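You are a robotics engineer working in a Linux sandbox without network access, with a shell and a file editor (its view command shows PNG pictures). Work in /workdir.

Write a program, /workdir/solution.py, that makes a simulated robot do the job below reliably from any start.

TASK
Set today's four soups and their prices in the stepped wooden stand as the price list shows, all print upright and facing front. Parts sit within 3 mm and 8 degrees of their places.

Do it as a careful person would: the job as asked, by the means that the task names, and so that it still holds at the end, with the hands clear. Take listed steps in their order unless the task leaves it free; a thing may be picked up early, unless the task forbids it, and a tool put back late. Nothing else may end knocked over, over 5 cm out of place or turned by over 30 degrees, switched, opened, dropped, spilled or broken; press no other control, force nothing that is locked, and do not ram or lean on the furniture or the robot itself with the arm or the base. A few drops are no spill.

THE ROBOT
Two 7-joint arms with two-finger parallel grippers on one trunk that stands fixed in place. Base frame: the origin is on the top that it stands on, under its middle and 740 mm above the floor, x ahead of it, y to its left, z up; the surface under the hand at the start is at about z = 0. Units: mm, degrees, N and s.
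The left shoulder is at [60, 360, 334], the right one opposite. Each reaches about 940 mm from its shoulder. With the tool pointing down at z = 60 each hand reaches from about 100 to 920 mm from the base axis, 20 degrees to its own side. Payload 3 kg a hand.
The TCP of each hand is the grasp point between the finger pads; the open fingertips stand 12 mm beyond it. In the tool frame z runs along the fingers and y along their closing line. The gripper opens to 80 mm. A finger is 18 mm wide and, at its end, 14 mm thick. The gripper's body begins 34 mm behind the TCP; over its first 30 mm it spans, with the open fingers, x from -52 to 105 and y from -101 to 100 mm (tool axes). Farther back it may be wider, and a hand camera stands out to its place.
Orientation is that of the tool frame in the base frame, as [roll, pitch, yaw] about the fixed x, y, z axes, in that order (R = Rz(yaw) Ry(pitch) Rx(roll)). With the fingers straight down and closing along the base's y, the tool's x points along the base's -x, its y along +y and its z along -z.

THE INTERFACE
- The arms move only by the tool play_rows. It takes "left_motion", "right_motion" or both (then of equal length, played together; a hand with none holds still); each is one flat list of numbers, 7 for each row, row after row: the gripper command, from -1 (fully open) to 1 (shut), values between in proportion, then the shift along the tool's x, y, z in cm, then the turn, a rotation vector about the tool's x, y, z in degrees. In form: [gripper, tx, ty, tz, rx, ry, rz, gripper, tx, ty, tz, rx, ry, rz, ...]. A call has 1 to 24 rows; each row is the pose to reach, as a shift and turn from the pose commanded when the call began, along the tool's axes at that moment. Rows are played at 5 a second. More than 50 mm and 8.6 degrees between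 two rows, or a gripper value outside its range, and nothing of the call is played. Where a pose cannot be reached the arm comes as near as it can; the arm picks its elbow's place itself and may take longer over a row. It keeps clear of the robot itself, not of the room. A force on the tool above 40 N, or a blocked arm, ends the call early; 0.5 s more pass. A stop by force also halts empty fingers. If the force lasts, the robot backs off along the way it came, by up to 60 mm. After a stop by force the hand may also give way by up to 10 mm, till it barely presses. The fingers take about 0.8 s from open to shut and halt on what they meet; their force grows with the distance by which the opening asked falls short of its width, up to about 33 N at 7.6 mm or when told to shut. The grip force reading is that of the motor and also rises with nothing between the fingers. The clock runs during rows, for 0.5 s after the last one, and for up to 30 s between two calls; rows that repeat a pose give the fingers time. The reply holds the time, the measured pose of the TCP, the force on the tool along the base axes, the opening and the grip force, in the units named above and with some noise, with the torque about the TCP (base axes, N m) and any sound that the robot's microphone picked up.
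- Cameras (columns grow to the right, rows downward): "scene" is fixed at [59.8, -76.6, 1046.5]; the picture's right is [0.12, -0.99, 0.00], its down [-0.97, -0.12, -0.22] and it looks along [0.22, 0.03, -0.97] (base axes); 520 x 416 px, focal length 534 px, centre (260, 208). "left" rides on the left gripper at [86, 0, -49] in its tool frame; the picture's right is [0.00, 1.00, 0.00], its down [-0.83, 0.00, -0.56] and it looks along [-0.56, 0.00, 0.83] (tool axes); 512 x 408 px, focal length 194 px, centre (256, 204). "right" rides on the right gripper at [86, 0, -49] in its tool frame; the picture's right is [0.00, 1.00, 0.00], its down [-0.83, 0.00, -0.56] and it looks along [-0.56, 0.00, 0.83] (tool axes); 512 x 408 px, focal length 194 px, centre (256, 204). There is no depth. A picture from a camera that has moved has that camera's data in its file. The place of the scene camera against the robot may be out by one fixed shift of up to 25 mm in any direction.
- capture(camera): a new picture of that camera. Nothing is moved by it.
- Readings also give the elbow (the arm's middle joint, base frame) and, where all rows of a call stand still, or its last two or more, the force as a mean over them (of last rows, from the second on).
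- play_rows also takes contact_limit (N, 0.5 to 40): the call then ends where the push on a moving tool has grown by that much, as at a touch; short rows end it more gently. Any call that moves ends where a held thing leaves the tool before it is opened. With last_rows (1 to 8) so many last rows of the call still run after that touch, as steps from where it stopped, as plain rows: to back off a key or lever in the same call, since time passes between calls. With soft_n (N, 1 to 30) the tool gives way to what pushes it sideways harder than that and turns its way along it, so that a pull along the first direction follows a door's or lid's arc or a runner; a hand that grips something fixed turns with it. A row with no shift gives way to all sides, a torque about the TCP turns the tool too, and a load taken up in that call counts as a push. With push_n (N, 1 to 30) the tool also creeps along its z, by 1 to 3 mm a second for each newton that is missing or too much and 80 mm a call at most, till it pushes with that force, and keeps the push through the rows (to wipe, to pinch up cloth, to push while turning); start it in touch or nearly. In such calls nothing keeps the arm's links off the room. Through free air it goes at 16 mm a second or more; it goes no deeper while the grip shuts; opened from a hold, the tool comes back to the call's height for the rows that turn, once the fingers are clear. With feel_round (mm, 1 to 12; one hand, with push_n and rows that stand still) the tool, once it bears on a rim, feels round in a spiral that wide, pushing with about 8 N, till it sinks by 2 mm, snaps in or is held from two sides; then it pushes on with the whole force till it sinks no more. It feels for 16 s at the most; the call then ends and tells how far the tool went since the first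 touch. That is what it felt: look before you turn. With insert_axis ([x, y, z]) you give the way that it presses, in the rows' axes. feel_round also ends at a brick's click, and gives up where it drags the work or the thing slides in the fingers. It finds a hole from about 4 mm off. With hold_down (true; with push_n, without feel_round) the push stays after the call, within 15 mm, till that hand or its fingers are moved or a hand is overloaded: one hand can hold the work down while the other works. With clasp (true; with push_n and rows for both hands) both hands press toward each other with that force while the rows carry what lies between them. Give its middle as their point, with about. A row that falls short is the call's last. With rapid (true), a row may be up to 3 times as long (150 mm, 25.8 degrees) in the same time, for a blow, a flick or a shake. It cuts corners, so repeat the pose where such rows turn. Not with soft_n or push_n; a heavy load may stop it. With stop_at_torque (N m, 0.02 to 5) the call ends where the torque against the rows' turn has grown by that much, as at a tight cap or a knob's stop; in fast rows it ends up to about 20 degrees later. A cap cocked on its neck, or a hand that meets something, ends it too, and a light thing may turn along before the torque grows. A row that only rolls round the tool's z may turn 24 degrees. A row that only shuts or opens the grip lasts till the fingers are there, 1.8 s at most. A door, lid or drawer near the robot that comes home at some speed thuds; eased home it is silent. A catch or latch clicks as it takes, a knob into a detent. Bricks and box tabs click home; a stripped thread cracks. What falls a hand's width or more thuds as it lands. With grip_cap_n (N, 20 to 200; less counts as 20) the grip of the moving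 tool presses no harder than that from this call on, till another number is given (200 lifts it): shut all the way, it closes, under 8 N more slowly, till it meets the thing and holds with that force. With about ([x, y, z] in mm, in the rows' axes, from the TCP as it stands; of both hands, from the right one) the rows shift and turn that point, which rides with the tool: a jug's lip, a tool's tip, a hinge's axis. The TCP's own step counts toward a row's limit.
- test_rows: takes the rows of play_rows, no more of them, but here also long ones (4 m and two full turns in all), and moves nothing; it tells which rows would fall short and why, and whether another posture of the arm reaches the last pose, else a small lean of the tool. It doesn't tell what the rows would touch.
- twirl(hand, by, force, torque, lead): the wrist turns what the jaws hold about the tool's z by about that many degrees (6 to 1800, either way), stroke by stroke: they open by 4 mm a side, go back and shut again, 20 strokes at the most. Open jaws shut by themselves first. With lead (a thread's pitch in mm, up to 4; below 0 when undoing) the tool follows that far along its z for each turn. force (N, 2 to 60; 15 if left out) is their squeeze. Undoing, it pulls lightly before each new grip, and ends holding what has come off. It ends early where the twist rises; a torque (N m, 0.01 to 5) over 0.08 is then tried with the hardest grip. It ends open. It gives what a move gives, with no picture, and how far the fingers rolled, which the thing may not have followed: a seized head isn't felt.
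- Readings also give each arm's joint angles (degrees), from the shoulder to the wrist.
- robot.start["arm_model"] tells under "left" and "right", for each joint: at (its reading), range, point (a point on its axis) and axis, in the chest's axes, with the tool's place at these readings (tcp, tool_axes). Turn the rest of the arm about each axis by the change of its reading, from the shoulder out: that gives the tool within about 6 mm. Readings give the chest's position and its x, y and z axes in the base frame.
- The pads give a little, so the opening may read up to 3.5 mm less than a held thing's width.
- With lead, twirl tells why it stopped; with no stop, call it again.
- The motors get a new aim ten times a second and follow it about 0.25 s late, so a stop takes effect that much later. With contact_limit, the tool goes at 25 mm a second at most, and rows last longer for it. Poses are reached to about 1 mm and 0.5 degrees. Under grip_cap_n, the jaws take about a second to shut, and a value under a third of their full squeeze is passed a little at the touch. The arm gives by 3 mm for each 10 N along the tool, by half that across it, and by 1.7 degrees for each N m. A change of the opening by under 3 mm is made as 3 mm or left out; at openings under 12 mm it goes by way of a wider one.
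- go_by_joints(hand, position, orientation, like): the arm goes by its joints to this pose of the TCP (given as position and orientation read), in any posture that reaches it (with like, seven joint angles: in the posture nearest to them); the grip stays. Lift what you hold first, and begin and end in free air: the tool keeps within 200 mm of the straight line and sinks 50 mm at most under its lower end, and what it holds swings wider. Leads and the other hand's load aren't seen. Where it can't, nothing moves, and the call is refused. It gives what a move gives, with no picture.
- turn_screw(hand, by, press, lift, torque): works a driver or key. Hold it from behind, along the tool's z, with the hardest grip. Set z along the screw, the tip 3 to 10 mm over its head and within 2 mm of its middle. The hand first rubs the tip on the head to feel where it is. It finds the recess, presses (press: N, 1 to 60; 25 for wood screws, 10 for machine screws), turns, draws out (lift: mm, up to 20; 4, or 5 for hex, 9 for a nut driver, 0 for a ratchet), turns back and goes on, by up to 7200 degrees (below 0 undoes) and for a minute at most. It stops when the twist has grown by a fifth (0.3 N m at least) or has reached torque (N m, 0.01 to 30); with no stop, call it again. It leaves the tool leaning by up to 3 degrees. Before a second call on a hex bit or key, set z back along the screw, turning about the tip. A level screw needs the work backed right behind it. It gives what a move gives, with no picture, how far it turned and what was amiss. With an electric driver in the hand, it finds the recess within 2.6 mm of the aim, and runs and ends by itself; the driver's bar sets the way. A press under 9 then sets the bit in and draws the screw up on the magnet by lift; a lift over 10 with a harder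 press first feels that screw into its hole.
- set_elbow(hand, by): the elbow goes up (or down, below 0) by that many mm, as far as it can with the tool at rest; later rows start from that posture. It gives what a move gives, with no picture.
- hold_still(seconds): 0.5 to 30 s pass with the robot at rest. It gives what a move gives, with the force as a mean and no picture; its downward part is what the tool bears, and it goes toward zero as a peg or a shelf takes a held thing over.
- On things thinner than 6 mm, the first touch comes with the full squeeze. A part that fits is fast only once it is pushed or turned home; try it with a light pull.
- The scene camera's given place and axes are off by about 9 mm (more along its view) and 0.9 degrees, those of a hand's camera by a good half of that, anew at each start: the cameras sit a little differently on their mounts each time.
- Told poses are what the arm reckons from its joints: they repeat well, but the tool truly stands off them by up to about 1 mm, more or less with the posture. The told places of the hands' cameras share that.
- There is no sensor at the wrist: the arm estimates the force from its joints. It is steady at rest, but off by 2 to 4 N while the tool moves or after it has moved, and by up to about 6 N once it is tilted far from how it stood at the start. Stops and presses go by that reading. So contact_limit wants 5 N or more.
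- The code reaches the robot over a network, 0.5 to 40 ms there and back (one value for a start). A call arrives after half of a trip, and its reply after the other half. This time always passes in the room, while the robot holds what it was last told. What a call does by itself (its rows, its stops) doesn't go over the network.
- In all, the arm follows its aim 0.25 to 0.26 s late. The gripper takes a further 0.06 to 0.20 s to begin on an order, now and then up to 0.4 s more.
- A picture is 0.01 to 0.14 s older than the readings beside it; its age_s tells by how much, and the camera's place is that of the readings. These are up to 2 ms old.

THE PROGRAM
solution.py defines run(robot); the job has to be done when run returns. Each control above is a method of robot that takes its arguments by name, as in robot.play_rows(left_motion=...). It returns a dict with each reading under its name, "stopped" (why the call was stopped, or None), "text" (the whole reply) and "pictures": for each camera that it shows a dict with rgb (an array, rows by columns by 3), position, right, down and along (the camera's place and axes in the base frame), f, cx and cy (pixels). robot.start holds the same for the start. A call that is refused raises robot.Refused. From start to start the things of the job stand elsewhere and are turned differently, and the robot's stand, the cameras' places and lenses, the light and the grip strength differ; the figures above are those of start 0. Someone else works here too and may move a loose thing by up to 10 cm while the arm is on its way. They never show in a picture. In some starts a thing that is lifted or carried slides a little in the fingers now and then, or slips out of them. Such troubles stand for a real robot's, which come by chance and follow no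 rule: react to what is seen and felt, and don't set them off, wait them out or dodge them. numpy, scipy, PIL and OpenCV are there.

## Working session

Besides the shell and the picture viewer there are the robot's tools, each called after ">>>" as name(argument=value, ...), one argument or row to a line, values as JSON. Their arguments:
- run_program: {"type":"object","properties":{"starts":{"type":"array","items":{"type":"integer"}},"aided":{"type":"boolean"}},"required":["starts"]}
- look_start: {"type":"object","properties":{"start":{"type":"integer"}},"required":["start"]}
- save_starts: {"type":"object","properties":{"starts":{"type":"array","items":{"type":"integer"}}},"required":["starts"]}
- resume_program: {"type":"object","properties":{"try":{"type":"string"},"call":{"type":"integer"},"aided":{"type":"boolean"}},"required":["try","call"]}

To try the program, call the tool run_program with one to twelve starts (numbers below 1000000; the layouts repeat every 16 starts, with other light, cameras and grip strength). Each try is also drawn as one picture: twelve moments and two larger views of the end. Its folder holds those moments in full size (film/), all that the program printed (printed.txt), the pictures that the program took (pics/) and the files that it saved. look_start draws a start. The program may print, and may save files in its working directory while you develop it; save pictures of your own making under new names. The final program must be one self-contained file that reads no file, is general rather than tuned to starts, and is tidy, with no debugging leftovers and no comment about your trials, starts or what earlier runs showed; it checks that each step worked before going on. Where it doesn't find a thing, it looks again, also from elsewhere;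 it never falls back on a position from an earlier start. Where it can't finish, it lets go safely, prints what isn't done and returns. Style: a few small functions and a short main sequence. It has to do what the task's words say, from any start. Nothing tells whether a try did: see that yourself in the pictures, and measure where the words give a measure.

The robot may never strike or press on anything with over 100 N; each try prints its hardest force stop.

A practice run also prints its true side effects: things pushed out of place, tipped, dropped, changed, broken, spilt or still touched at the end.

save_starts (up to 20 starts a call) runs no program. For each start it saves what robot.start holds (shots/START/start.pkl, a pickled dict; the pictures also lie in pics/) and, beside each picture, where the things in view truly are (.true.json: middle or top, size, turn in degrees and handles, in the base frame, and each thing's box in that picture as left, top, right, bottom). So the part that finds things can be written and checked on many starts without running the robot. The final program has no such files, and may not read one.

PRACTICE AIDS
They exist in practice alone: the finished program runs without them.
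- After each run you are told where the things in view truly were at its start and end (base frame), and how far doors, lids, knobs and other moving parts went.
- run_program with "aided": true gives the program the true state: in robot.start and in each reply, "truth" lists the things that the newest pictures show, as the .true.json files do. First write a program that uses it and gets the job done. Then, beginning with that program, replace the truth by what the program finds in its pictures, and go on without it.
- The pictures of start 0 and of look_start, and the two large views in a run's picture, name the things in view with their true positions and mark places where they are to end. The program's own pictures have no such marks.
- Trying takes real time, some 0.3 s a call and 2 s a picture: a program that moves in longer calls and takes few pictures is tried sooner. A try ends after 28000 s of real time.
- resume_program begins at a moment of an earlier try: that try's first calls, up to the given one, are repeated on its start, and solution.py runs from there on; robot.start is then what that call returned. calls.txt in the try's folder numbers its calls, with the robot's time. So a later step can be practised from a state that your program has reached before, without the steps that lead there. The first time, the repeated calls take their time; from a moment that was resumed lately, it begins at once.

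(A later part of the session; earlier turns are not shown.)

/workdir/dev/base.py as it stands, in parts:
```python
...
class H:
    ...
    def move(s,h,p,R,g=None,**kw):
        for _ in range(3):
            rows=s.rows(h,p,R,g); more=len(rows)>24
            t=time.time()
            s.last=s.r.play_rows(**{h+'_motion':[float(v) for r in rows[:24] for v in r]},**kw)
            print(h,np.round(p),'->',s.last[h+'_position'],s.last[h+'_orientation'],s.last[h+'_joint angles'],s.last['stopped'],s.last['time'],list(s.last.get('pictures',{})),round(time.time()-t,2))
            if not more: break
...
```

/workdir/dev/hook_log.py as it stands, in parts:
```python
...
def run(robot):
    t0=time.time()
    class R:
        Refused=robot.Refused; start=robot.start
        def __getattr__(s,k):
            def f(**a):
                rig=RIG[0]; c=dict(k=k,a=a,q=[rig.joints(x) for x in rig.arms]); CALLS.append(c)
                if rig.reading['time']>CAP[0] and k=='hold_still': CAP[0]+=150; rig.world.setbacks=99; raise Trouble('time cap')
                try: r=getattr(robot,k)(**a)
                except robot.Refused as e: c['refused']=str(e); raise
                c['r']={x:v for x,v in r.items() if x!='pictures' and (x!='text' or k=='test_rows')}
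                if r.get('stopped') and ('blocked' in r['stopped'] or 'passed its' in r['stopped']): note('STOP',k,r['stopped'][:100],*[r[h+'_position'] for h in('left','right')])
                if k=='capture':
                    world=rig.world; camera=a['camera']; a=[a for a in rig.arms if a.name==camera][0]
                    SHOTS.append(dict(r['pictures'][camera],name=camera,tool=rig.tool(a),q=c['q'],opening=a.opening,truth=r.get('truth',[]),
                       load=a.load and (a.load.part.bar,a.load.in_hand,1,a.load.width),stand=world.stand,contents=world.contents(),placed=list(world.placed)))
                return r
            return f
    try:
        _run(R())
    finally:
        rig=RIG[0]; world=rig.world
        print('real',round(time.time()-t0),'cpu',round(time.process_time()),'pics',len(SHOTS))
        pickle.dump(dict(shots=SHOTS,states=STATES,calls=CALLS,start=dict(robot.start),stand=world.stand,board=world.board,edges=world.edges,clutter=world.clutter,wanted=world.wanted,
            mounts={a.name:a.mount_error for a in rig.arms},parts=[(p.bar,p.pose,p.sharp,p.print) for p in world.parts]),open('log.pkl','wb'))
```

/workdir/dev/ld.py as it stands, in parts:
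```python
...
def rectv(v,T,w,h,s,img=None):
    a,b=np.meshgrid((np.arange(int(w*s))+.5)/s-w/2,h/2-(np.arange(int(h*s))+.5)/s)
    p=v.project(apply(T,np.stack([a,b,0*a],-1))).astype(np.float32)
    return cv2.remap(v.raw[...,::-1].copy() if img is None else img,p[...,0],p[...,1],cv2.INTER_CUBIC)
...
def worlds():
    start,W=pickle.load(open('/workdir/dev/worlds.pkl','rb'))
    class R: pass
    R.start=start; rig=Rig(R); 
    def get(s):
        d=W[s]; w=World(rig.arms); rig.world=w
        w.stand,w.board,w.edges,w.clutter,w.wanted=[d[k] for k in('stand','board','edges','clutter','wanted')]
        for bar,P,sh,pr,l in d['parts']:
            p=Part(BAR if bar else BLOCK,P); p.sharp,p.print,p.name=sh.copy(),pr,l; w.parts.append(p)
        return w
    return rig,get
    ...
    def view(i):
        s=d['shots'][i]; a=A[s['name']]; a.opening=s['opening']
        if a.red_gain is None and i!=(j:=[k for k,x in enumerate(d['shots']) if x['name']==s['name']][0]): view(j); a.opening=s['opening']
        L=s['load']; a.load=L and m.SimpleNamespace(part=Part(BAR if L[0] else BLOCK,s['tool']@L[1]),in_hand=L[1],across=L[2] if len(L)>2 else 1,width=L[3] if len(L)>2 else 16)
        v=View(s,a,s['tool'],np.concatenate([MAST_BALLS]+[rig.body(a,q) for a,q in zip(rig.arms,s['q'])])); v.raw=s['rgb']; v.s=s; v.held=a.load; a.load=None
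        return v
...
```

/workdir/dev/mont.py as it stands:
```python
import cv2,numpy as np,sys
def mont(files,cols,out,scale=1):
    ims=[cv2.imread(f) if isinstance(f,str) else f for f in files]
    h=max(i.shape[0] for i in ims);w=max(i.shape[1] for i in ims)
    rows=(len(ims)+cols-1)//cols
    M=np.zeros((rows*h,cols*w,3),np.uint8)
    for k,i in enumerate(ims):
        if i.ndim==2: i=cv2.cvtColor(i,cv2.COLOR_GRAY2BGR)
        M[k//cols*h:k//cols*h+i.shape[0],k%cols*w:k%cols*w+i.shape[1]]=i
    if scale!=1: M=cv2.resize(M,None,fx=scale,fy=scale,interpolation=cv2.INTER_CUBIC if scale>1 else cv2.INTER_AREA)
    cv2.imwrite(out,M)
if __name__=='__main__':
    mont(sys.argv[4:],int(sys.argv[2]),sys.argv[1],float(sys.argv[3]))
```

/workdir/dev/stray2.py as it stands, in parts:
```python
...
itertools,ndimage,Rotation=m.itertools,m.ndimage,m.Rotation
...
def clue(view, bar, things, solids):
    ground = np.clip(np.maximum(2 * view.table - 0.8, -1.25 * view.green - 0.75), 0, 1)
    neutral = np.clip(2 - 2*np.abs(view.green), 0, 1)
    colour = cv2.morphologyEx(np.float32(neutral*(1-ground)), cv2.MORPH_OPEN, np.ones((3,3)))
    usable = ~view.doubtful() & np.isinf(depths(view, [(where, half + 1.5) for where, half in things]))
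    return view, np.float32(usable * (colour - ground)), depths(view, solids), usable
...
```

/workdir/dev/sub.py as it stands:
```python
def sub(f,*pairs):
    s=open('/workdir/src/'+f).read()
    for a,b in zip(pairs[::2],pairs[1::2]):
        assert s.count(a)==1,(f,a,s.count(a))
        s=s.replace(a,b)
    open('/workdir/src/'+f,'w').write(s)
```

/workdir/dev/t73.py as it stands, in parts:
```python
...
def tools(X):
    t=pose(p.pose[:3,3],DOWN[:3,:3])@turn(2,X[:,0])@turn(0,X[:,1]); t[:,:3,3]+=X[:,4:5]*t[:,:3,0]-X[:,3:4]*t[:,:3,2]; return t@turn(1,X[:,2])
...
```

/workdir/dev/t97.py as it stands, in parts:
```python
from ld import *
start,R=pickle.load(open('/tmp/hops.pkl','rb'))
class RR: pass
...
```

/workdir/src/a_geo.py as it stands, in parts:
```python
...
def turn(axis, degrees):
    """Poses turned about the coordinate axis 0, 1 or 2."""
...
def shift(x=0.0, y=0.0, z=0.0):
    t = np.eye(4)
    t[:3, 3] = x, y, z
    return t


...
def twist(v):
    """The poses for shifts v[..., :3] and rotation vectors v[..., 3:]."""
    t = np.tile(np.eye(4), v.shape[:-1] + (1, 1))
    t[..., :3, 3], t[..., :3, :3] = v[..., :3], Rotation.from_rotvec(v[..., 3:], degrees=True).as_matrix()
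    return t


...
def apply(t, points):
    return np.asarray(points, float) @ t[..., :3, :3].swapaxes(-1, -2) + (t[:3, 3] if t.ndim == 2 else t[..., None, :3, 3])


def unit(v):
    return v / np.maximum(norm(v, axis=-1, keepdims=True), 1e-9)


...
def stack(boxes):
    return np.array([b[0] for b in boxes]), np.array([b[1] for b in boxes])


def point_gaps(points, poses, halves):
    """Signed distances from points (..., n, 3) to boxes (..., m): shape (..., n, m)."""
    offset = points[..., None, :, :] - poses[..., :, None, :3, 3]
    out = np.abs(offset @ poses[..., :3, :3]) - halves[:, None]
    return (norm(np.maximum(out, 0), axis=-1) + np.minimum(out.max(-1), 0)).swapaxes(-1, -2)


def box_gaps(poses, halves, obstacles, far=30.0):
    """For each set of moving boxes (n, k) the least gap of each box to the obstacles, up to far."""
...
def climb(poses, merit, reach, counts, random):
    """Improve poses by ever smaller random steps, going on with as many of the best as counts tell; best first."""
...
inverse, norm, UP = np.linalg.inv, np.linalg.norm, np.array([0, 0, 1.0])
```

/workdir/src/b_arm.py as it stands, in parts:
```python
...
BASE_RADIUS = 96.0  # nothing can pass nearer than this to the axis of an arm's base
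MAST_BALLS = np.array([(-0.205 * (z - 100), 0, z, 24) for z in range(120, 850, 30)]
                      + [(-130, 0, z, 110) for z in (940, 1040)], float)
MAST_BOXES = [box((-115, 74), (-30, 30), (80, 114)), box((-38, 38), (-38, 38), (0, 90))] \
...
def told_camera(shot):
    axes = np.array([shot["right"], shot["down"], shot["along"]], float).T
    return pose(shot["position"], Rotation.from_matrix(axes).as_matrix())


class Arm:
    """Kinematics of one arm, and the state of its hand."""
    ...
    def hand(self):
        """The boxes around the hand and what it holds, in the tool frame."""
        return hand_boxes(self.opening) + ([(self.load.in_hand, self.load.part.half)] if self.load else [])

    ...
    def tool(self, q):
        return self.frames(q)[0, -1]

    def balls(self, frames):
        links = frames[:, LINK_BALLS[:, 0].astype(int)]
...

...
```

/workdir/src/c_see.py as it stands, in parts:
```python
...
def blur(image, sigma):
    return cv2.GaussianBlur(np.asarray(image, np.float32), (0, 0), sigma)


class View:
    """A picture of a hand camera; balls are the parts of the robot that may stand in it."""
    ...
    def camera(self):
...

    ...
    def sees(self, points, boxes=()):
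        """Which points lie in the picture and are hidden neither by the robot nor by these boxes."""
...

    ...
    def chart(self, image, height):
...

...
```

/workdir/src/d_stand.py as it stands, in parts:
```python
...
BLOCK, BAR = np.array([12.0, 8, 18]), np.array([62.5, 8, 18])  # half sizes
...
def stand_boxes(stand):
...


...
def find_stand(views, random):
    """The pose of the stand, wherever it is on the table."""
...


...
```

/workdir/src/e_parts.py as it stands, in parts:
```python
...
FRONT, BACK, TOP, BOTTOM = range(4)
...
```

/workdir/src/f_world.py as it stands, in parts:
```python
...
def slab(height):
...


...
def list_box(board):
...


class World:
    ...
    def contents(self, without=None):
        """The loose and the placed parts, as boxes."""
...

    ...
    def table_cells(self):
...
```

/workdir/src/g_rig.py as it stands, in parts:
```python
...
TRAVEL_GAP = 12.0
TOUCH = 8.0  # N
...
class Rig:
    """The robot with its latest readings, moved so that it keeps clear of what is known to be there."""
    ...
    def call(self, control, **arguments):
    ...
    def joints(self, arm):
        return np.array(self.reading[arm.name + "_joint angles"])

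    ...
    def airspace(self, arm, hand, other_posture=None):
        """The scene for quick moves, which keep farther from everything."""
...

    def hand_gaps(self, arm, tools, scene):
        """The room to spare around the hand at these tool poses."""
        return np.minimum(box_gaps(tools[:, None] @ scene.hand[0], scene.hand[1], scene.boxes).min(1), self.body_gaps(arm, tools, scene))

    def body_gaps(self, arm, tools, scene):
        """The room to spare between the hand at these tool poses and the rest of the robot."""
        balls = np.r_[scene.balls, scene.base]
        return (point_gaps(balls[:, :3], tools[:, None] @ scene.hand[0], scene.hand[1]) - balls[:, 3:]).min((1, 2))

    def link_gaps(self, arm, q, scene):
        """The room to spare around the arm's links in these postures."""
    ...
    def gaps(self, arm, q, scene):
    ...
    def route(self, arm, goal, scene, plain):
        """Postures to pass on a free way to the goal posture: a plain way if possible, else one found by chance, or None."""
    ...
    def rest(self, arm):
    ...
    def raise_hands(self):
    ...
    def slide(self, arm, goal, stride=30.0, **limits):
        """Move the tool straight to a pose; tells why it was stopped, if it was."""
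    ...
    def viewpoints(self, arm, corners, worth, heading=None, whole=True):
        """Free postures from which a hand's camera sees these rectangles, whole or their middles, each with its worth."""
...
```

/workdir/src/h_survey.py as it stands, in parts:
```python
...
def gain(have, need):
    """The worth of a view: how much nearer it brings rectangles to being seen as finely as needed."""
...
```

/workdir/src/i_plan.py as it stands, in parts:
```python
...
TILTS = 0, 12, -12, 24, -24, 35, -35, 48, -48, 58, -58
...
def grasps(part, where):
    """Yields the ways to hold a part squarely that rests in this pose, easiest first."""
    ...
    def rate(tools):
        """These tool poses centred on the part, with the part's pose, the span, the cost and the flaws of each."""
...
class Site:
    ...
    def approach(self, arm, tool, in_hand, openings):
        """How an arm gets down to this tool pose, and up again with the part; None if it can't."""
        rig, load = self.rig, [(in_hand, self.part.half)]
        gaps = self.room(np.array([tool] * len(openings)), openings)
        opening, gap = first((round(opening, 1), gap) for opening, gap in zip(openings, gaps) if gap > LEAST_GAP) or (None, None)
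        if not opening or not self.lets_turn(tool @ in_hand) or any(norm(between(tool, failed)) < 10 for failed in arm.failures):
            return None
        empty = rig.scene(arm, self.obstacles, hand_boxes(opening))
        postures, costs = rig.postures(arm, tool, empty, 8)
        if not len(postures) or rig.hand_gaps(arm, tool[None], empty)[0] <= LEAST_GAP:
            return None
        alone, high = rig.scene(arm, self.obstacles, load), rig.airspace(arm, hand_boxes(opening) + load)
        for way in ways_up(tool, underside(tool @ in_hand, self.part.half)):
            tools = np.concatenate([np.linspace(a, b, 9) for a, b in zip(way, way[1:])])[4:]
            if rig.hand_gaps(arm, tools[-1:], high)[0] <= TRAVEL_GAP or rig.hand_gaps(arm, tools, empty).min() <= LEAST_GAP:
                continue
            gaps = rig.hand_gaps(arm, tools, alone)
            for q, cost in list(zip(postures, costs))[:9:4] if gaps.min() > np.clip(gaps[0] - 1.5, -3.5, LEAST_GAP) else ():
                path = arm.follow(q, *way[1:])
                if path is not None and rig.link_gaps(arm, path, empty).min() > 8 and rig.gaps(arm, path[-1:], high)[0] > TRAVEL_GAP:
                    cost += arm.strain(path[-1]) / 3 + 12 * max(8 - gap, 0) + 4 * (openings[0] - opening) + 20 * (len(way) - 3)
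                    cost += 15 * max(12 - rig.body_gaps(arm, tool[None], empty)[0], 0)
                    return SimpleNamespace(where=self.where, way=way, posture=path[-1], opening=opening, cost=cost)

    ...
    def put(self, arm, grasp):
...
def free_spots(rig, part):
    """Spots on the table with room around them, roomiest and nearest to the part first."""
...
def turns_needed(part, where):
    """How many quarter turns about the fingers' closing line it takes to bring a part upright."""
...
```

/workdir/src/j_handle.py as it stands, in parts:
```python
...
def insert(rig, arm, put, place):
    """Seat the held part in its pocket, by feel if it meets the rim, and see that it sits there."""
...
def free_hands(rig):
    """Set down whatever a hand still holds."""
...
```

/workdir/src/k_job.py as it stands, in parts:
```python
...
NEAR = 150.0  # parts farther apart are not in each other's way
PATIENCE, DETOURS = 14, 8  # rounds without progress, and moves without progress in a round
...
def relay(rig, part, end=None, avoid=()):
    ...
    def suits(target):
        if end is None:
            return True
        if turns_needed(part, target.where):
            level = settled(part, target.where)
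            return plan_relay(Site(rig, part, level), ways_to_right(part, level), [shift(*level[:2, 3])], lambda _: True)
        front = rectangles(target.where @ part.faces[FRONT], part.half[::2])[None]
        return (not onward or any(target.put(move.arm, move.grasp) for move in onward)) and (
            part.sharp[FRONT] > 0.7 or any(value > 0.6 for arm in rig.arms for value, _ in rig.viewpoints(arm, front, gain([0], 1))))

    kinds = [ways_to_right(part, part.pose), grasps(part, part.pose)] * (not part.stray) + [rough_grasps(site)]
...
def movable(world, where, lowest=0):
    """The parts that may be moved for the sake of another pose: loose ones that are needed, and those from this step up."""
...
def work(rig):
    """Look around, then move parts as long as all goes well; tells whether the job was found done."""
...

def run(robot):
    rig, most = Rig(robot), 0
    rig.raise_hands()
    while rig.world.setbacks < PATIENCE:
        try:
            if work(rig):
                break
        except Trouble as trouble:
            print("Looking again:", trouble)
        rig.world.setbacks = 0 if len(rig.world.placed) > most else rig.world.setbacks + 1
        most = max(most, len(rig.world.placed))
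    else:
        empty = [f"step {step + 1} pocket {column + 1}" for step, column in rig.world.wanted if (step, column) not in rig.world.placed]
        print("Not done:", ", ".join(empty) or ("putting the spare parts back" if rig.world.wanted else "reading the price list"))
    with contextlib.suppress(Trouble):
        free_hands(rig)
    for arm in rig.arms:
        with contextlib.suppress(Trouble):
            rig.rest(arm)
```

```bash
cd /workdir/dev; cat > endcheck.py <<'E'
# montage of the stand's front in the last pictures of runs: endcheck.py out.png runs...
from ld import *
import json,os
from PIL import Image
start=pickle.load(open('/tmp/hops.pkl','rb'))[0] if os.path.exists('/tmp/hops.pkl') else pickle.load(open('/workdir/dev/worlds.pkl','rb'))[0]
arms={n:Arm(n,start) for n in('left','right')}
ims=[]
for path in sys.argv[2:]:
    fs=sorted((f for f in glob.glob(path+'/pics/*.json') if 'scene' not in f),key=lambda f:int(os.path.basename(f).split('_')[0]))
    for a in arms.values(): a.red_gain=None
    V=[]
    for f in fs[-16:]:
        s=json.load(open(f)); s['rgb']=np.array(Image.open(f[:-4]+'png').convert('RGB')); a=arms['left' if 'left' in os.path.basename(f) else 'right']
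        v=View(s,a,told_camera(s)@inverse(a.mount),MAST_BALLS); v.raw=s['rgb']; V.append(v)
    S=find_stand(V,np.random.default_rng(0))
    plane=S@shift(0,-15,62)@turn(0,np.degrees(np.arctan2(20,50)))
    def score(v):
        e=apply(inverse(S),v.camera[:3,3]); d=unit(e-(0,0,60)); pts=apply(plane,[(x,y,0) for x in(-150,0,150) for y in(-100,100)])
        return v.sees(pts).mean()**2*max(-d[1],0.02)*max(d[2],0)**.5/norm(e-(0,0,60))
    v=max(V,key=score); im=rectv(v,plane,340,250,1.3)
    im=np.uint8(255*(im/255.)**.7); cv2.putText(im,path[-12:],(3,14),0,.5,(0,0,255),1); ims.append(im)
mont(ims,3,sys.argv[1])
E
python endcheck.py /tmp/a.png ../runs/032_start{113,115,117,119,120,121,123,124,127} 2>&1 | tail -3
```

```text
(no output)
```

View /tmp/a.png

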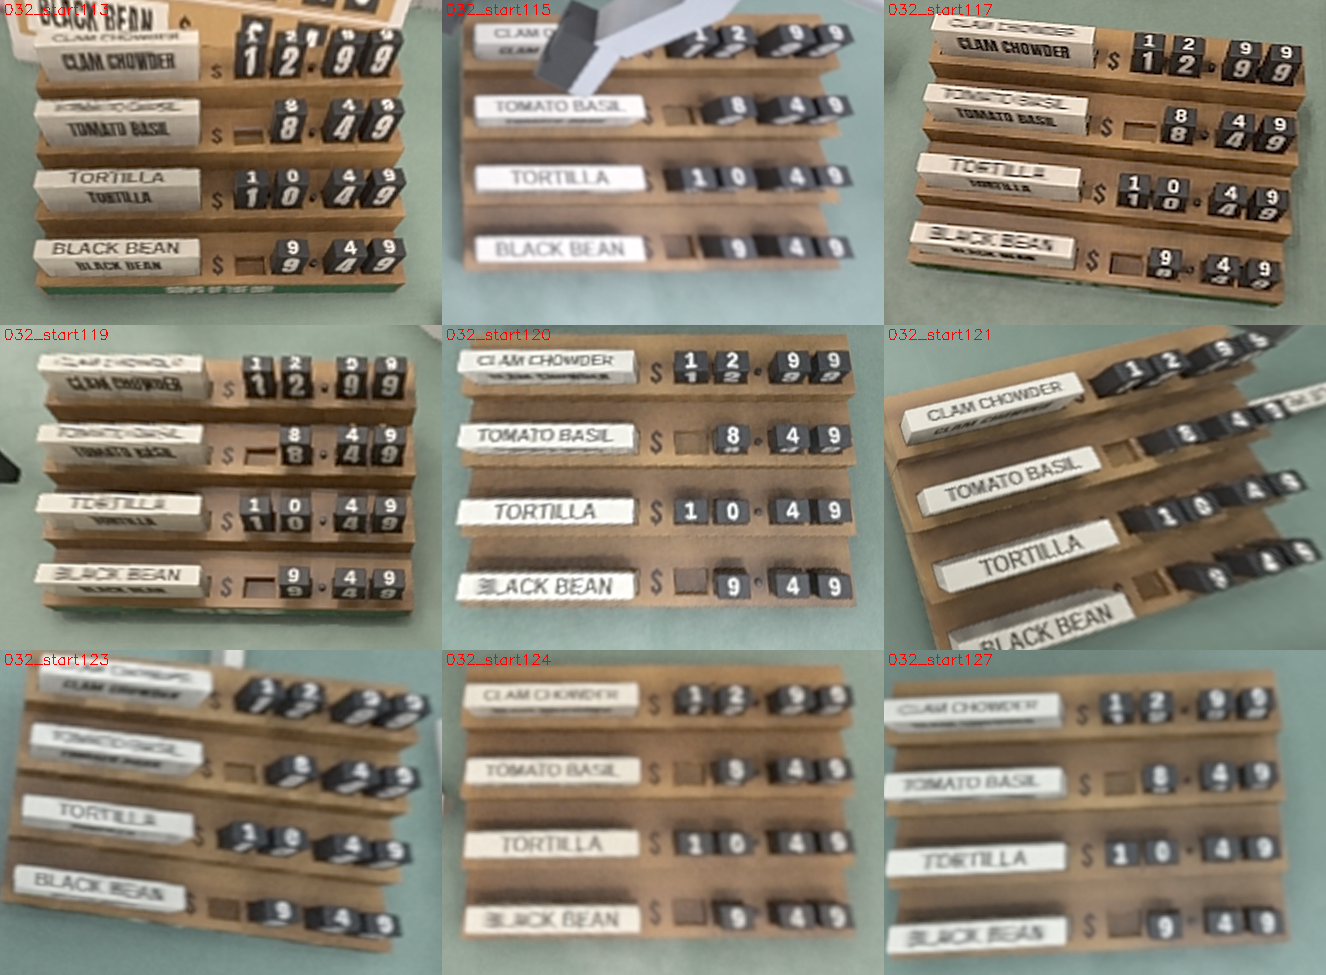

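```bash
cd /workdir/dev; cat t37.py
```

```text
# offline sequencing with ideal handling
from ld import *
rig,get=worlds()
ops=[]
def take(rig,mv):
    mv.arm.load=mv.grasp; rig.world.forget(mv.grasp.part); ops.append('%s%d'%(mv.arm.name[0],mv.cost))
def set_down(rig,arm,put):
    p=arm.load.part; arm.load=None; ops[-1]+='>R%s%s'%(p.pose[:2,3].round().astype(int),put.where[:2,3].round().astype(int)); p.pose=put.where; rig.world.parts.append(p); p.handled=True; p.sharp[:]=1
def insert(rig,arm,put,place):
    rig.world.placed[place]=arm.load.part; arm.load=None; ops[-1]+='>%d%d'%place
def read_parts(rig,parts):
    for p in parts: p.sharp[:]=1
m.sweep_with=lambda rig,mv:ops.append('SWEEP%s%s(%d)'%((mv.end[:2,3]-mv.put.way[0][:2,3]).round(),mv.put.where[:3,0].round(1),mv.put.cost))
m.take,m.set_down,m.insert,m.read_parts=take,set_down,insert,read_parts; m.note=lambda *a:a[0]=="room" and ops.append("room%s"%a[1].round()); m.likeness=lambda a,b:1
for s in map(int,sys.argv[1:]):
    w=get(s); w.parts=[p for p in w.parts if p.pose[0,3]<640]; rnd=np.random.default_rng(s); t0=time.time(); ops.clear()
    w.clutter=[(shift(*c[0][:2,3],26),np.r_[c[1][:2],26]) for c in w.clutter if c[0][0,3]>540]
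    need=[p for p in w.parts if not (abs(xyy(p.pose)[3]+90)<6 and min(norm(p.pose[:2,3]-x) for x in((291,-320),(346,-430),(291,-220),(346,-330),(346,-380),(291,-270)))<5) and not (p.bar and abs(p.pose[0,3]-335)<3)]
    rnd.shuffle(need); M={}
    for place in sorted(w.wanted):
        c=[p for p in need if p.bar==(place[1]==0)]
        if c: need.remove(c[0]); M[place]=c[0]
    m.match=lambda w:{k:v for k,v in M.items() if k not in w.placed}
    import signal; signal.signal(signal.SIGALRM,lambda *a:((_ for _ in ()).throw(Trouble("timeout")))); signal.alarm(270)
    try:
        while True:
            try:
                if not m.fill_next(rig): break
            except Trouble as e:
                if 'swept' not in str(e): raise
                m.free_hands(rig)
    except Trouble as e: ops.append('FAIL '+str(e))
    print(s,'%.0fs'%(time.time()-t0),len(w.placed),' '.join(ops),flush=True)
```

```bash
cd /workdir/dev; export OMP_NUM_THREADS=1 OPENBLAS_NUM_THREADS=1; (python t37.py 0 1 2 3 4 5 6 7 > /tmp/o1 2>&1 &  python t37.py 8 9 10 11 12 13 14 15 > /tmp/o2 2>&1; wait); cat /tmp/o1 /tmp/o2 | awk '{n=gsub(/>R/,">R"); print $1,$2,$3,"relays",n, ($0~/SWEEP/?"sweep":""), ($0~/FAIL/?substr($0,length($0)-150):"")}'
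```

```text
0 40s 18 relays 6  
1 14s 18 relays 2  
2 23s 18 relays 2  
3 31s 18 relays 2  
4 37s 18 relays 3  
5 35s 18 relays 1  
6 38s 18 relays 4  
7 31s 18 relays 3 sweep 
8 22s 18 relays 4  
9 39s 18 relays 9  
10 24s 18 relays 9  
11 30s 18 relays 10  
12 46s 18 relays 13  
13 49s 18 relays 6 sweep 
14 30s 18 relays 4  
15 38s 18 relays 6  
```

```bash
cd /workdir/dev; cat > t108.py <<'E'
from ld import *
rig,get=worlds(); rig.reading=dict(rig.reading)
I=lambda v:str(np.round(v).astype(int).tolist()).replace(' ','')
rnd=np.random.default_rng(int(sys.argv[1])); res=[]
for s in range(int(sys.argv[1]),16,2):
    w=get(s)
    for arm in rig.arms:
        sc=rig.airspace(arm,arm.hand()); idx=np.flatnonzero((arm.lookout_tools[:,0,3]<120)&(arm.lookout_tools[:,2,3]<260)); idx=rnd.choice(idx,300)
        idx=idx[rig.gaps(arm,arm.lookouts[idx],sc)>14][:3]
        for q in arm.lookouts[idx]:
            arm.trail=[]; rig.reading[arm.name+'_joint angles']=arm.rest; t=time.time(); way=rig.route(arm,q,sc,True); t1=time.time()-t
            if not way: print(s,arm.name,I(q),I(arm.tool(q)[:3,3]),'no way in %.0f'%t1,flush=True); res.append(0); continue
            arm.trail=[arm.rest]+way[:-1]; rig.reading[arm.name+'_joint angles']=q+rnd.normal(0,.5,7); t=time.time(); back=rig.route(arm,arm.rest,sc,True); t2=time.time()-t
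            if not back or t2>3 or t1>5: print(s,arm.name,I(q),I(arm.tool(q)[:3,3]),len(way),'%.1f'%t1,back and len(back),'%.1f'%t2,flush=True)
            res.append(1+bool(back))
print(np.bincount(res))
E
export OMP_NUM_THREADS=1 OPENBLAS_NUM_THREADS=1; (timeout 500 python t108.py 0 > /tmp/o1 2>&1 &  timeout 500 python t108.py 1 > /tmp/o2 2>&1; wait); cat /tmp/o1 /tmp/o2 | cut -c1-150 | head -50
```

```text
0 left [120,-22,7,165,-10,73,-81] [-32,173,185] no way in 7
4 right [125,-21,21,161,-34,75,95] [-76,-124,223] no way in 7
4 right [96,-44,33,164,7,77,76] [-50,-157,252] no way in 7
6 right [125,-21,21,161,-34,75,95] [-76,-124,223] no way in 7
6 left [131,-24,11,162,-27,73,33] [-75,137,222] 4 6.0 4 0.1
8 left [125,-16,2,165,-12,67,69] [-44,169,155] no way in 7
12 right [125,-16,2,165,-12,67,69] [-44,-169,155] no way in 7
[ 6  0 37]
1 right [102,-16,26,164,-28,49,74] [-62,-87,159] no way in 7
1 left [138,-21,9,166,-1,79,-185] [-75,253,183] no way in 7
5 left [138,-21,9,166,-1,79,-185] [-75,253,183] no way in 7
9 right [125,-16,2,165,-12,67,69] [-44,-169,155] no way in 7
11 right [119,-13,19,163,-14,63,52] [-78,-169,147] 4 5.9 4 0.1
13 left [120,-22,7,165,-10,73,-81] [-32,173,185] no way in 7
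15 right [107,-15,25,162,-5,76,-81] [-44,-190,172] no way in 7
15 left [93,-17,33,165,8,63,-91] [-60,172,146] no way in 7
[ 7  0 41]
```

```bash
cd /workdir; cat mk.sh; cat > final.sh <<'E'
cat src/*.py | grep -vE '^\s*note\(' > solution.py
python -m py_compile solution.py && rm -rf __pycache__
E
sh final.sh; cat > dev/unused.py <<'E'
import ast,collections,re,sys
src=open('/workdir/solution.py').read(); tree=ast.parse(src)
loads=collections.Counter(n.id for n in ast.walk(tree) if isinstance(n,ast.Name) and isinstance(n.ctx,ast.Load))
attrs=collections.Counter(n.attr for n in ast.walk(tree) if isinstance(n,ast.Attribute) and isinstance(n.ctx,ast.Load))
for n in ast.walk(tree):
    if isinstance(n,(ast.FunctionDef,ast.ClassDef)) and not loads[n.name] and not attrs[n.name] and n.name not in('run','__init__'): print('unused def',n.name)
    if isinstance(n,ast.Attribute) and isinstance(n.ctx,ast.Store) and not attrs[n.attr]: print('unused attr',n.attr,n.lineno)
    if isinstance(n,(ast.Import,ast.ImportFrom)):
        for a in n.names:
            if not loads[a.asname or a.name]: print('unused import',a.name)
    if isinstance(n,ast.Call) and getattr(n.func,'id','')=='SimpleNamespace':
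        for k in n.keywords:
            if k.arg and not attrs[k.arg]: print('unused field',k.arg,n.lineno)
    if isinstance(n,ast.FunctionDef):
        L={x.id for x in ast.walk(n) if isinstance(x,ast.Name) and isinstance(x.ctx,ast.Load)}
        S={x.id for x in ast.walk(n) if isinstance(x,ast.Name) and isinstance(x.ctx,ast.Store)}|{a.arg for a in n.args.args}
        for s in S-L-{'_','self'}: print('unused local',n.name,s)
for n in tree.body:
    if isinstance(n,ast.Assign):
        for x in ast.walk(n):
            if isinstance(x,ast.Name) and isinstance(x.ctx,ast.Store) and not loads[x.id]: print('unused const',x.id)
import builtins
defined={n.id for n in ast.walk(tree) if isinstance(n,ast.Name) and isinstance(n.ctx,ast.Store)}|{n.name for n in ast.walk(tree) if isinstance(n,(ast.FunctionDef,ast.ClassDef,ast.ExceptHandler))}|{n.arg for n in ast.walk(tree) if isinstance(n,ast.arg)}|{a.asname or a.name for n in ast.walk(tree) if isinstance(n,(ast.Import,ast.ImportFrom)) for a in n.names}|set(dir(builtins))
print('undefined',set(loads)-defined)
L=src.split('\n'); print(len(L),'lines; over 120:',sum(len(l)>120 for l in L),'over 140:',sum(len(l)>140 for l in L),'max',max(map(len,L)))
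F=sorted(((n.end_lineno-n.lineno+1,n.name) for n in ast.walk(tree) if isinstance(n,ast.FunctionDef)),reverse=True); print(len(F),F[:10])
E
python dev/unused.py; python --version
```

```text
cat src/*.py dev/hook_log.py > solution.py; python -c "import solution"
unused local body_gaps arm
undefined set()
2058 lines; over 120: 86 over 140: 6 max 149
218 [(38, 'fit'), (37, 'route'), (31, 'rough_grasps'), (28, 'insert'), (24, 'relay'), (23, 'approach'), (22, 'take'), (21, 'viewpoints'), (20, '__init__'), (19, 'run')]
Python 3.13.15
```

```bash
cd /workdir; sed -i 's/def hand_gaps(self, arm, /def hand_gaps(self, /; s/def body_gaps(self, arm, /def body_gaps(self, /; s/hand_gaps(arm, /hand_gaps(/g; s/body_gaps(arm, /body_gaps(/g' src/*.py; sed -i "s/print('real',round(time.time()-t0),/print('rss',__import__('resource').getrusage(0).ru_maxrss\/\/1024,'real',round(time.time()-t0),/" dev/hook_log.py; awk 'length>132 && $0!~/note\(/ {print FILENAME": "length": "$0}' src/*.py | cut -c1-200
```

```text
src/b_arm.py: 135:             goals += [begin @ twist(way * part) for part in np.linspace(0, 1, 2 + int(max(norm(way[:3]) / 30, norm(way[3:]) / 8)))[1:]]
src/d_stand.py: 149:         rims = view.sees(rims, screens) & pockets & (point_gaps(rims, *stack([slab(0)] + [thing for thing in things if thing[1] is BAR])) > 3).all(1)
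src/f_world.py: 137:         return MAST_BOXES + self.feet + self.contents(without) + (stand_boxes(self.stand) + [list_box(self.board)] if self.edges else [])
src/g_rig.py: 140:         if stopped := self.call("go_by_joints", hand=arm.name, position=tool[:3, 3].tolist(), orientation=angles.tolist(), like=q.tolist()):
src/h_trays.py: 133:     tones = [clue.foreign * (clue.view.shade > 0.55 if bar else cv2.erode(clue.view.shade, np.ones((7, 7))) < 0.6) for clue in clues]
src/h_trays.py: 144:         share = sum(clue.view.chart(tone, z) for clue, tone in zip(clues, tones)) / (sum(clue.view.chart(clue.usable, z) for clue in clues) + 1)
src/i_plan.py: 133:     options = itertools.product([axis for axis in range(3) if axis != up and part.half[axis] < 30], (0, 180), TILTS, (8, 1), offsets)
src/i_plan.py: 146:         costs = 2 * tilts + 6 * rolls + 3 * slants + 20 * np.maximum(10 - pads, 0) + np.abs(local[:, 0, 3]) + spans + 15 * np.maximum(7 - gaps, 0)
src/i_plan.py: 133:         tools = climb(guesses, lambda some: -np.dot(weights, rate(some)[3:]), (3, 0, 3, 5, 7, 8), np.geomspace(200, 120, 22), random)
src/i_plan.py: 138:         return np.minimum(box_gaps(poses, halves, self.near, 9.0), (point_gaps(balls[:, :3], poses, halves) - balls[:, 3:]).min(1)).min(1)
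src/i_plan.py: 144:         gaps = np.array([box_gaps(poses, half, self.near, 9.0)[:, 0], point_gaps(self.bases[:, :3], poses, half).min((1, 2)) - BASE_RADIUS - 9])
src/i_plan.py: 133:                 if path is not None and rig.link_gaps(arm, path, empty).min() > 8 and rig.gaps(arm, path[-1:], high)[0] > TRAVEL_GAP:
src/i_plan.py: 133:     """Yields grasps, each with an attitude nearer to upright in which it can leave the part; a block tips the last bit by itself."""
src/i_plan.py: 136:     for angle, grasp, sense in itertools.product((90,) if part.bar else (60,) if turns > 1 else (86, 77), grasps(part, where), (1, -1)):
src/j_handle.py: 141:         if rig.slide(arm, tool, 3 if tool is tools[-1] else 12, contact_limit=TOUCH) and rig.tool(arm)[2, 3] > tools[-1][2, 3] + short + 1.5:
src/k_job.py: 134:     spots = [spot for spot in free_spots(rig, part) if all(norm(spot[:2, 3] - where[:2, 3]) > NEAR + part.half[0] for where in avoid)]
src/k_job.py: 133:             part.sharp[FRONT] > 0.7 or any(value > 0.6 for arm in rig.arms for value, _ in rig.viewpoints(arm, front, gain([0], 1))))
src/k_job.py: 133:     gaps = {part: point_gaps((where[:3, 3] + 60 * UP)[None], *stack([part.box]))[0, 0] for part in movable(rig.world, where, lowest)}
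src/k_job.py: 148:         if original.home[2, 2] > 0.99 and not part.upright or (distance > 25 or angle > 18) and (original.handled or part.handled or distance < 30):
src/k_job.py: 135:         empty = [f"step {step + 1} pocket {column + 1}" for step, column in rig.world.wanted if (step, column) not in rig.world.placed]
```

```bash
cd /workdir/dev; python - <<'E'
import sys; sys.path.insert(0,'.')
from sub import sub
sub('b_arm.py','''            goals += [begin @ twist(way * part) for part in np.linspace(0, 1, 2 + int(max(norm(way[:3]) / 30, norm(way[3:]) / 8)))[1:]]
''','''            count = 2 + int(max(norm(way[:3]) / 30, norm(way[3:]) / 8))
            goals += [begin @ twist(way * part) for part in np.linspace(0, 1, count)[1:]]
''')
sub('d_stand.py','''        rims = view.sees(rims, screens) & pockets & (point_gaps(rims, *stack([slab(0)] + [thing for thing in things if thing[1] is BAR])) > 3).all(1)
''','''        bars = stack([slab(0)] + [thing for thing in things if thing[1] is BAR])
        rims = view.sees(rims, screens) & pockets & (point_gaps(rims, *bars) > 3).all(1)
''')
sub('f_world.py','''        return MAST_BOXES + self.feet + self.contents(without) + (stand_boxes(self.stand) + [list_box(self.board)] if self.edges else [])
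''','''        furniture = stand_boxes(self.stand) + [list_box(self.board)] if self.edges else []
        return MAST_BOXES + self.feet + self.contents(without) + furniture
''')
sub('g_rig.py','''        if stopped := self.call("go_by_joints", hand=arm.name, position=tool[:3, 3].tolist(), orientation=angles.tolist(), like=q.tolist()):
''','''        goal = dict(position=tool[:3, 3].tolist(), orientation=angles.tolist(), like=q.tolist())
        if stopped := self.call("go_by_joints", hand=arm.name, **goal):
''')
sub('h_trays.py','''    tones = [clue.foreign * (clue.view.shade > 0.55 if bar else cv2.erode(clue.view.shade, np.ones((7, 7))) < 0.6) for clue in clues]
    for z in heights:
        share = sum(clue.view.chart(tone, z) for clue, tone in zip(clues, tones)) / (sum(clue.view.chart(clue.usable, z) for clue in clues) + 1)
        votes.append(blur(share, 2.5) * world.table_cells())
''','''    tones = [clue.view.shade > 0.55 if bar else cv2.erode(clue.view.shade, np.ones((7, 7))) < 0.6 for clue in clues]
    for z in heights:
        showing = sum(clue.view.chart(clue.foreign * tone, z) for clue, tone in zip(clues, tones))
        looking = sum(clue.view.chart(clue.usable, z) for clue in clues)
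        votes.append(blur(showing / (looking + 1), 2.5) * world.table_cells())
''')
sub('i_plan.py','''    options = itertools.product([axis for axis in range(3) if axis != up and part.half[axis] < 30], (0, 180), TILTS, (8, 1), offsets)
''','''    narrow = [axis for axis in range(3) if axis != up and part.half[axis] < 30]
    options = itertools.product(narrow, (0, 180), TILTS, (8, 1), offsets)
''',
'''        costs = 2 * tilts + 6 * rolls + 3 * slants + 20 * np.maximum(10 - pads, 0) + np.abs(local[:, 0, 3]) + spans + 15 * np.maximum(7 - gaps, 0)
''','''        costs = 2 * tilts + 6 * rolls + 3 * slants + np.abs(local[:, 0, 3]) + spans \\
            + 20 * np.maximum(10 - pads, 0) + 15 * np.maximum(7 - gaps, 0)
''',
'''        tools = climb(guesses, lambda some: -np.dot(weights, rate(some)[3:]), (3, 0, 3, 5, 7, 8), np.geomspace(200, 120, 22), random)
''','''        tools = climb(guesses, lambda some: -np.dot(weights, rate(some)[3:]),
                      (3, 0, 3, 5, 7, 8), np.geomspace(200, 120, 22), random)
''',
'''        return np.minimum(box_gaps(poses, halves, self.near, 9.0), (point_gaps(balls[:, :3], poses, halves) - balls[:, 3:]).min(1)).min(1)
''','''        to_robot = (point_gaps(balls[:, :3], poses, halves) - balls[:, 3:]).min(1)
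        return np.minimum(box_gaps(poses, halves, self.near, 9.0), to_robot).min(1)
''',
'''        gaps = np.array([box_gaps(poses, half, self.near, 9.0)[:, 0], point_gaps(self.bases[:, :3], poses, half).min((1, 2)) - BASE_RADIUS - 9])
''','''        to_bases = point_gaps(self.bases[:, :3], poses, half).min((1, 2)) - BASE_RADIUS - 9
        gaps = np.array([box_gaps(poses, half, self.near, 9.0)[:, 0], to_bases])
''',
'''                if path is not None and rig.link_gaps(arm, path, empty).min() > 8 and rig.gaps(arm, path[-1:], high)[0] > TRAVEL_GAP:
''','''                if path is not None and rig.link_gaps(arm, path, empty).min() > 8 \\
                        and rig.gaps(arm, path[-1:], high)[0] > TRAVEL_GAP:
''',
'''    """Yields grasps, each with an attitude nearer to upright in which it can leave the part; a block tips the last bit by itself."""
    turns = turns_needed(part, where)
    for angle, grasp, sense in itertools.product((90,) if part.bar else (60,) if turns > 1 else (86, 77), grasps(part, where), (1, -1)):
''','''    """Yields grasps, each with an attitude nearer to upright in which it can leave the part."""
    turns = turns_needed(part, where)
    angles = (90,) if part.bar else (60,) if turns > 1 else (86, 77)  # a block tips the last bit by itself
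    for angle, grasp, sense in itertools.product(angles, grasps(part, where), (1, -1)):
''')
sub('j_handle.py','''        if rig.slide(arm, tool, 3 if tool is tools[-1] else 12, contact_limit=TOUCH) and rig.tool(arm)[2, 3] > tools[-1][2, 3] + short + 1.5:
''','''        touched = rig.slide(arm, tool, 3 if tool is tools[-1] else 12, contact_limit=TOUCH)
        if touched and rig.tool(arm)[2, 3] > tools[-1][2, 3] + short + 1.5:
''')
sub('k_job.py','''    spots = [spot for spot in free_spots(rig, part) if all(norm(spot[:2, 3] - where[:2, 3]) > NEAR + part.half[0] for where in avoid)]
''','''    spots = [spot for spot in free_spots(rig, part)
             if all(norm(spot[:2, 3] - where[:2, 3]) > NEAR + part.half[0] for where in avoid)]
''',
'''        return (not onward or any(target.put(move.arm, move.grasp) for move in onward)) and (
            part.sharp[FRONT] > 0.7 or any(value > 0.6 for arm in rig.arms for value, _ in rig.viewpoints(arm, front, gain([0], 1))))
''','''        looks = (value for arm in rig.arms for value, _ in rig.viewpoints(arm, front, gain([0], 1)))
        return (not onward or any(target.put(move.arm, move.grasp) for move in onward)) \\
            and (part.sharp[FRONT] > 0.7 or any(value > 0.6 for value in looks))
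''',
'''    gaps = {part: point_gaps((where[:3, 3] + 60 * UP)[None], *stack([part.box]))[0, 0] for part in movable(rig.world, where, lowest)}
''','''    above = where[None, :3, 3] + 60 * UP
    gaps = {part: point_gaps(above, *stack([part.box]))[0, 0] for part in movable(rig.world, where, lowest)}
''',
'''        if original.home[2, 2] > 0.99 and not part.upright or (distance > 25 or angle > 18) and (original.handled or part.handled or distance < 30):
''','''        toppled = original.home[2, 2] > 0.99 and not part.upright
        if toppled or (distance > 25 or angle > 18) and (original.handled or part.handled or distance < 30):
''',
'''def run(robot):
    rig, most = Rig(robot), 0
    rig.raise_hands()
    while rig.world.setbacks < PATIENCE:
        try:
            if work(rig):
                break
        except Trouble as trouble:
            print("Looking again:", trouble)
        rig.world.setbacks = 0 if len(rig.world.placed) > most else rig.world.setbacks + 1
        most = max(most, len(rig.world.placed))
    else:
        empty = [f"step {step + 1} pocket {column + 1}" for step, column in rig.world.wanted if (step, column) not in rig.world.placed]
        print("Not done:", ", ".join(empty) or ("putting the spare parts back" if rig.world.wanted else "reading the price list"))
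    with contextlib.suppress(Trouble):
        free_hands(rig)
    for arm in rig.arms:
        with contextlib.suppress(Trouble):
            rig.rest(arm)
''','''def persevere(rig):
    """Work in rounds, as long as they bring progress; tells whether the job got done."""
    world, most = rig.world, 0
    while world.setbacks < PATIENCE:
        try:
            if work(rig):
                return True
        except Trouble as trouble:
            print("Looking again:", trouble)
        world.setbacks = 0 if len(world.placed) > most else world.setbacks + 1
        most = max(most, len(world.placed))
    return False


def left_to_do(world):
    empty = [f"step {step + 1} pocket {column + 1}" for step, column in world.wanted if (step, column) not in world.placed]
    return ", ".join(empty) or ("putting the spare parts back" if world.wanted else "reading the price list")


def withdraw(rig):
    """Set down what the hands hold, and raise them out of the way."""
    for step in [free_hands] + [functools.partial(Rig.rest, arm=arm) for arm in rig.arms]:
        try:
            step(rig)
        except Trouble as trouble:
            print("Not done: clearing the hands, as", trouble)


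def run(robot):
    rig = Rig(robot)
    rig.raise_hands()
    if not persevere(rig):
        print("Not done:", left_to_do(rig.world))
    withdraw(rig)
''')
E
cd ..; sh final.sh; python dev/unused.py; grep -n "hand_gaps(arm\|hand_gaps(arms" dev/t37.py dev/t87.py dev/t108.py; cd dev; OMP_NUM_THREADS=1 python t37.py 7 13 | cut -c1-60; cd ..; sh mk.sh
```

```text
undefined set()
2090 lines; over 120: 65 over 140: 0 max 132
221 [(38, 'fit'), (37, 'route'), (33, 'rough_grasps'), (28, 'insert'), (26, 'relay'), (24, 'approach'), (22, 'take'), (21, 'viewpoints'), (20, '__init__'), (19, 'postures')]
7 32s 18 l282 SWEEP[ 23. 138.][ 0.   0.1 -1. ](31)>R[272 418
13 63s 18 l290 SWEEP[-99. -99.][-0.  -0.1  1. ](49)>R[429 36
```

```bash
cd /workdir; tail -3 solution.py | cut -c1-100
```

```text
        print('rss',__import__('resource').getrusage(0).ru_maxrss//1024,'real',round(time.time()-t0)
        pickle.dump(dict(shots=SHOTS,states=STATES,calls=CALLS,start=dict(robot.start),stand=world.s
            mounts={a.name:a.mount_error for a in rig.arms},parts=[(p.bar,p.pose,p.sharp,p.print) fo
```

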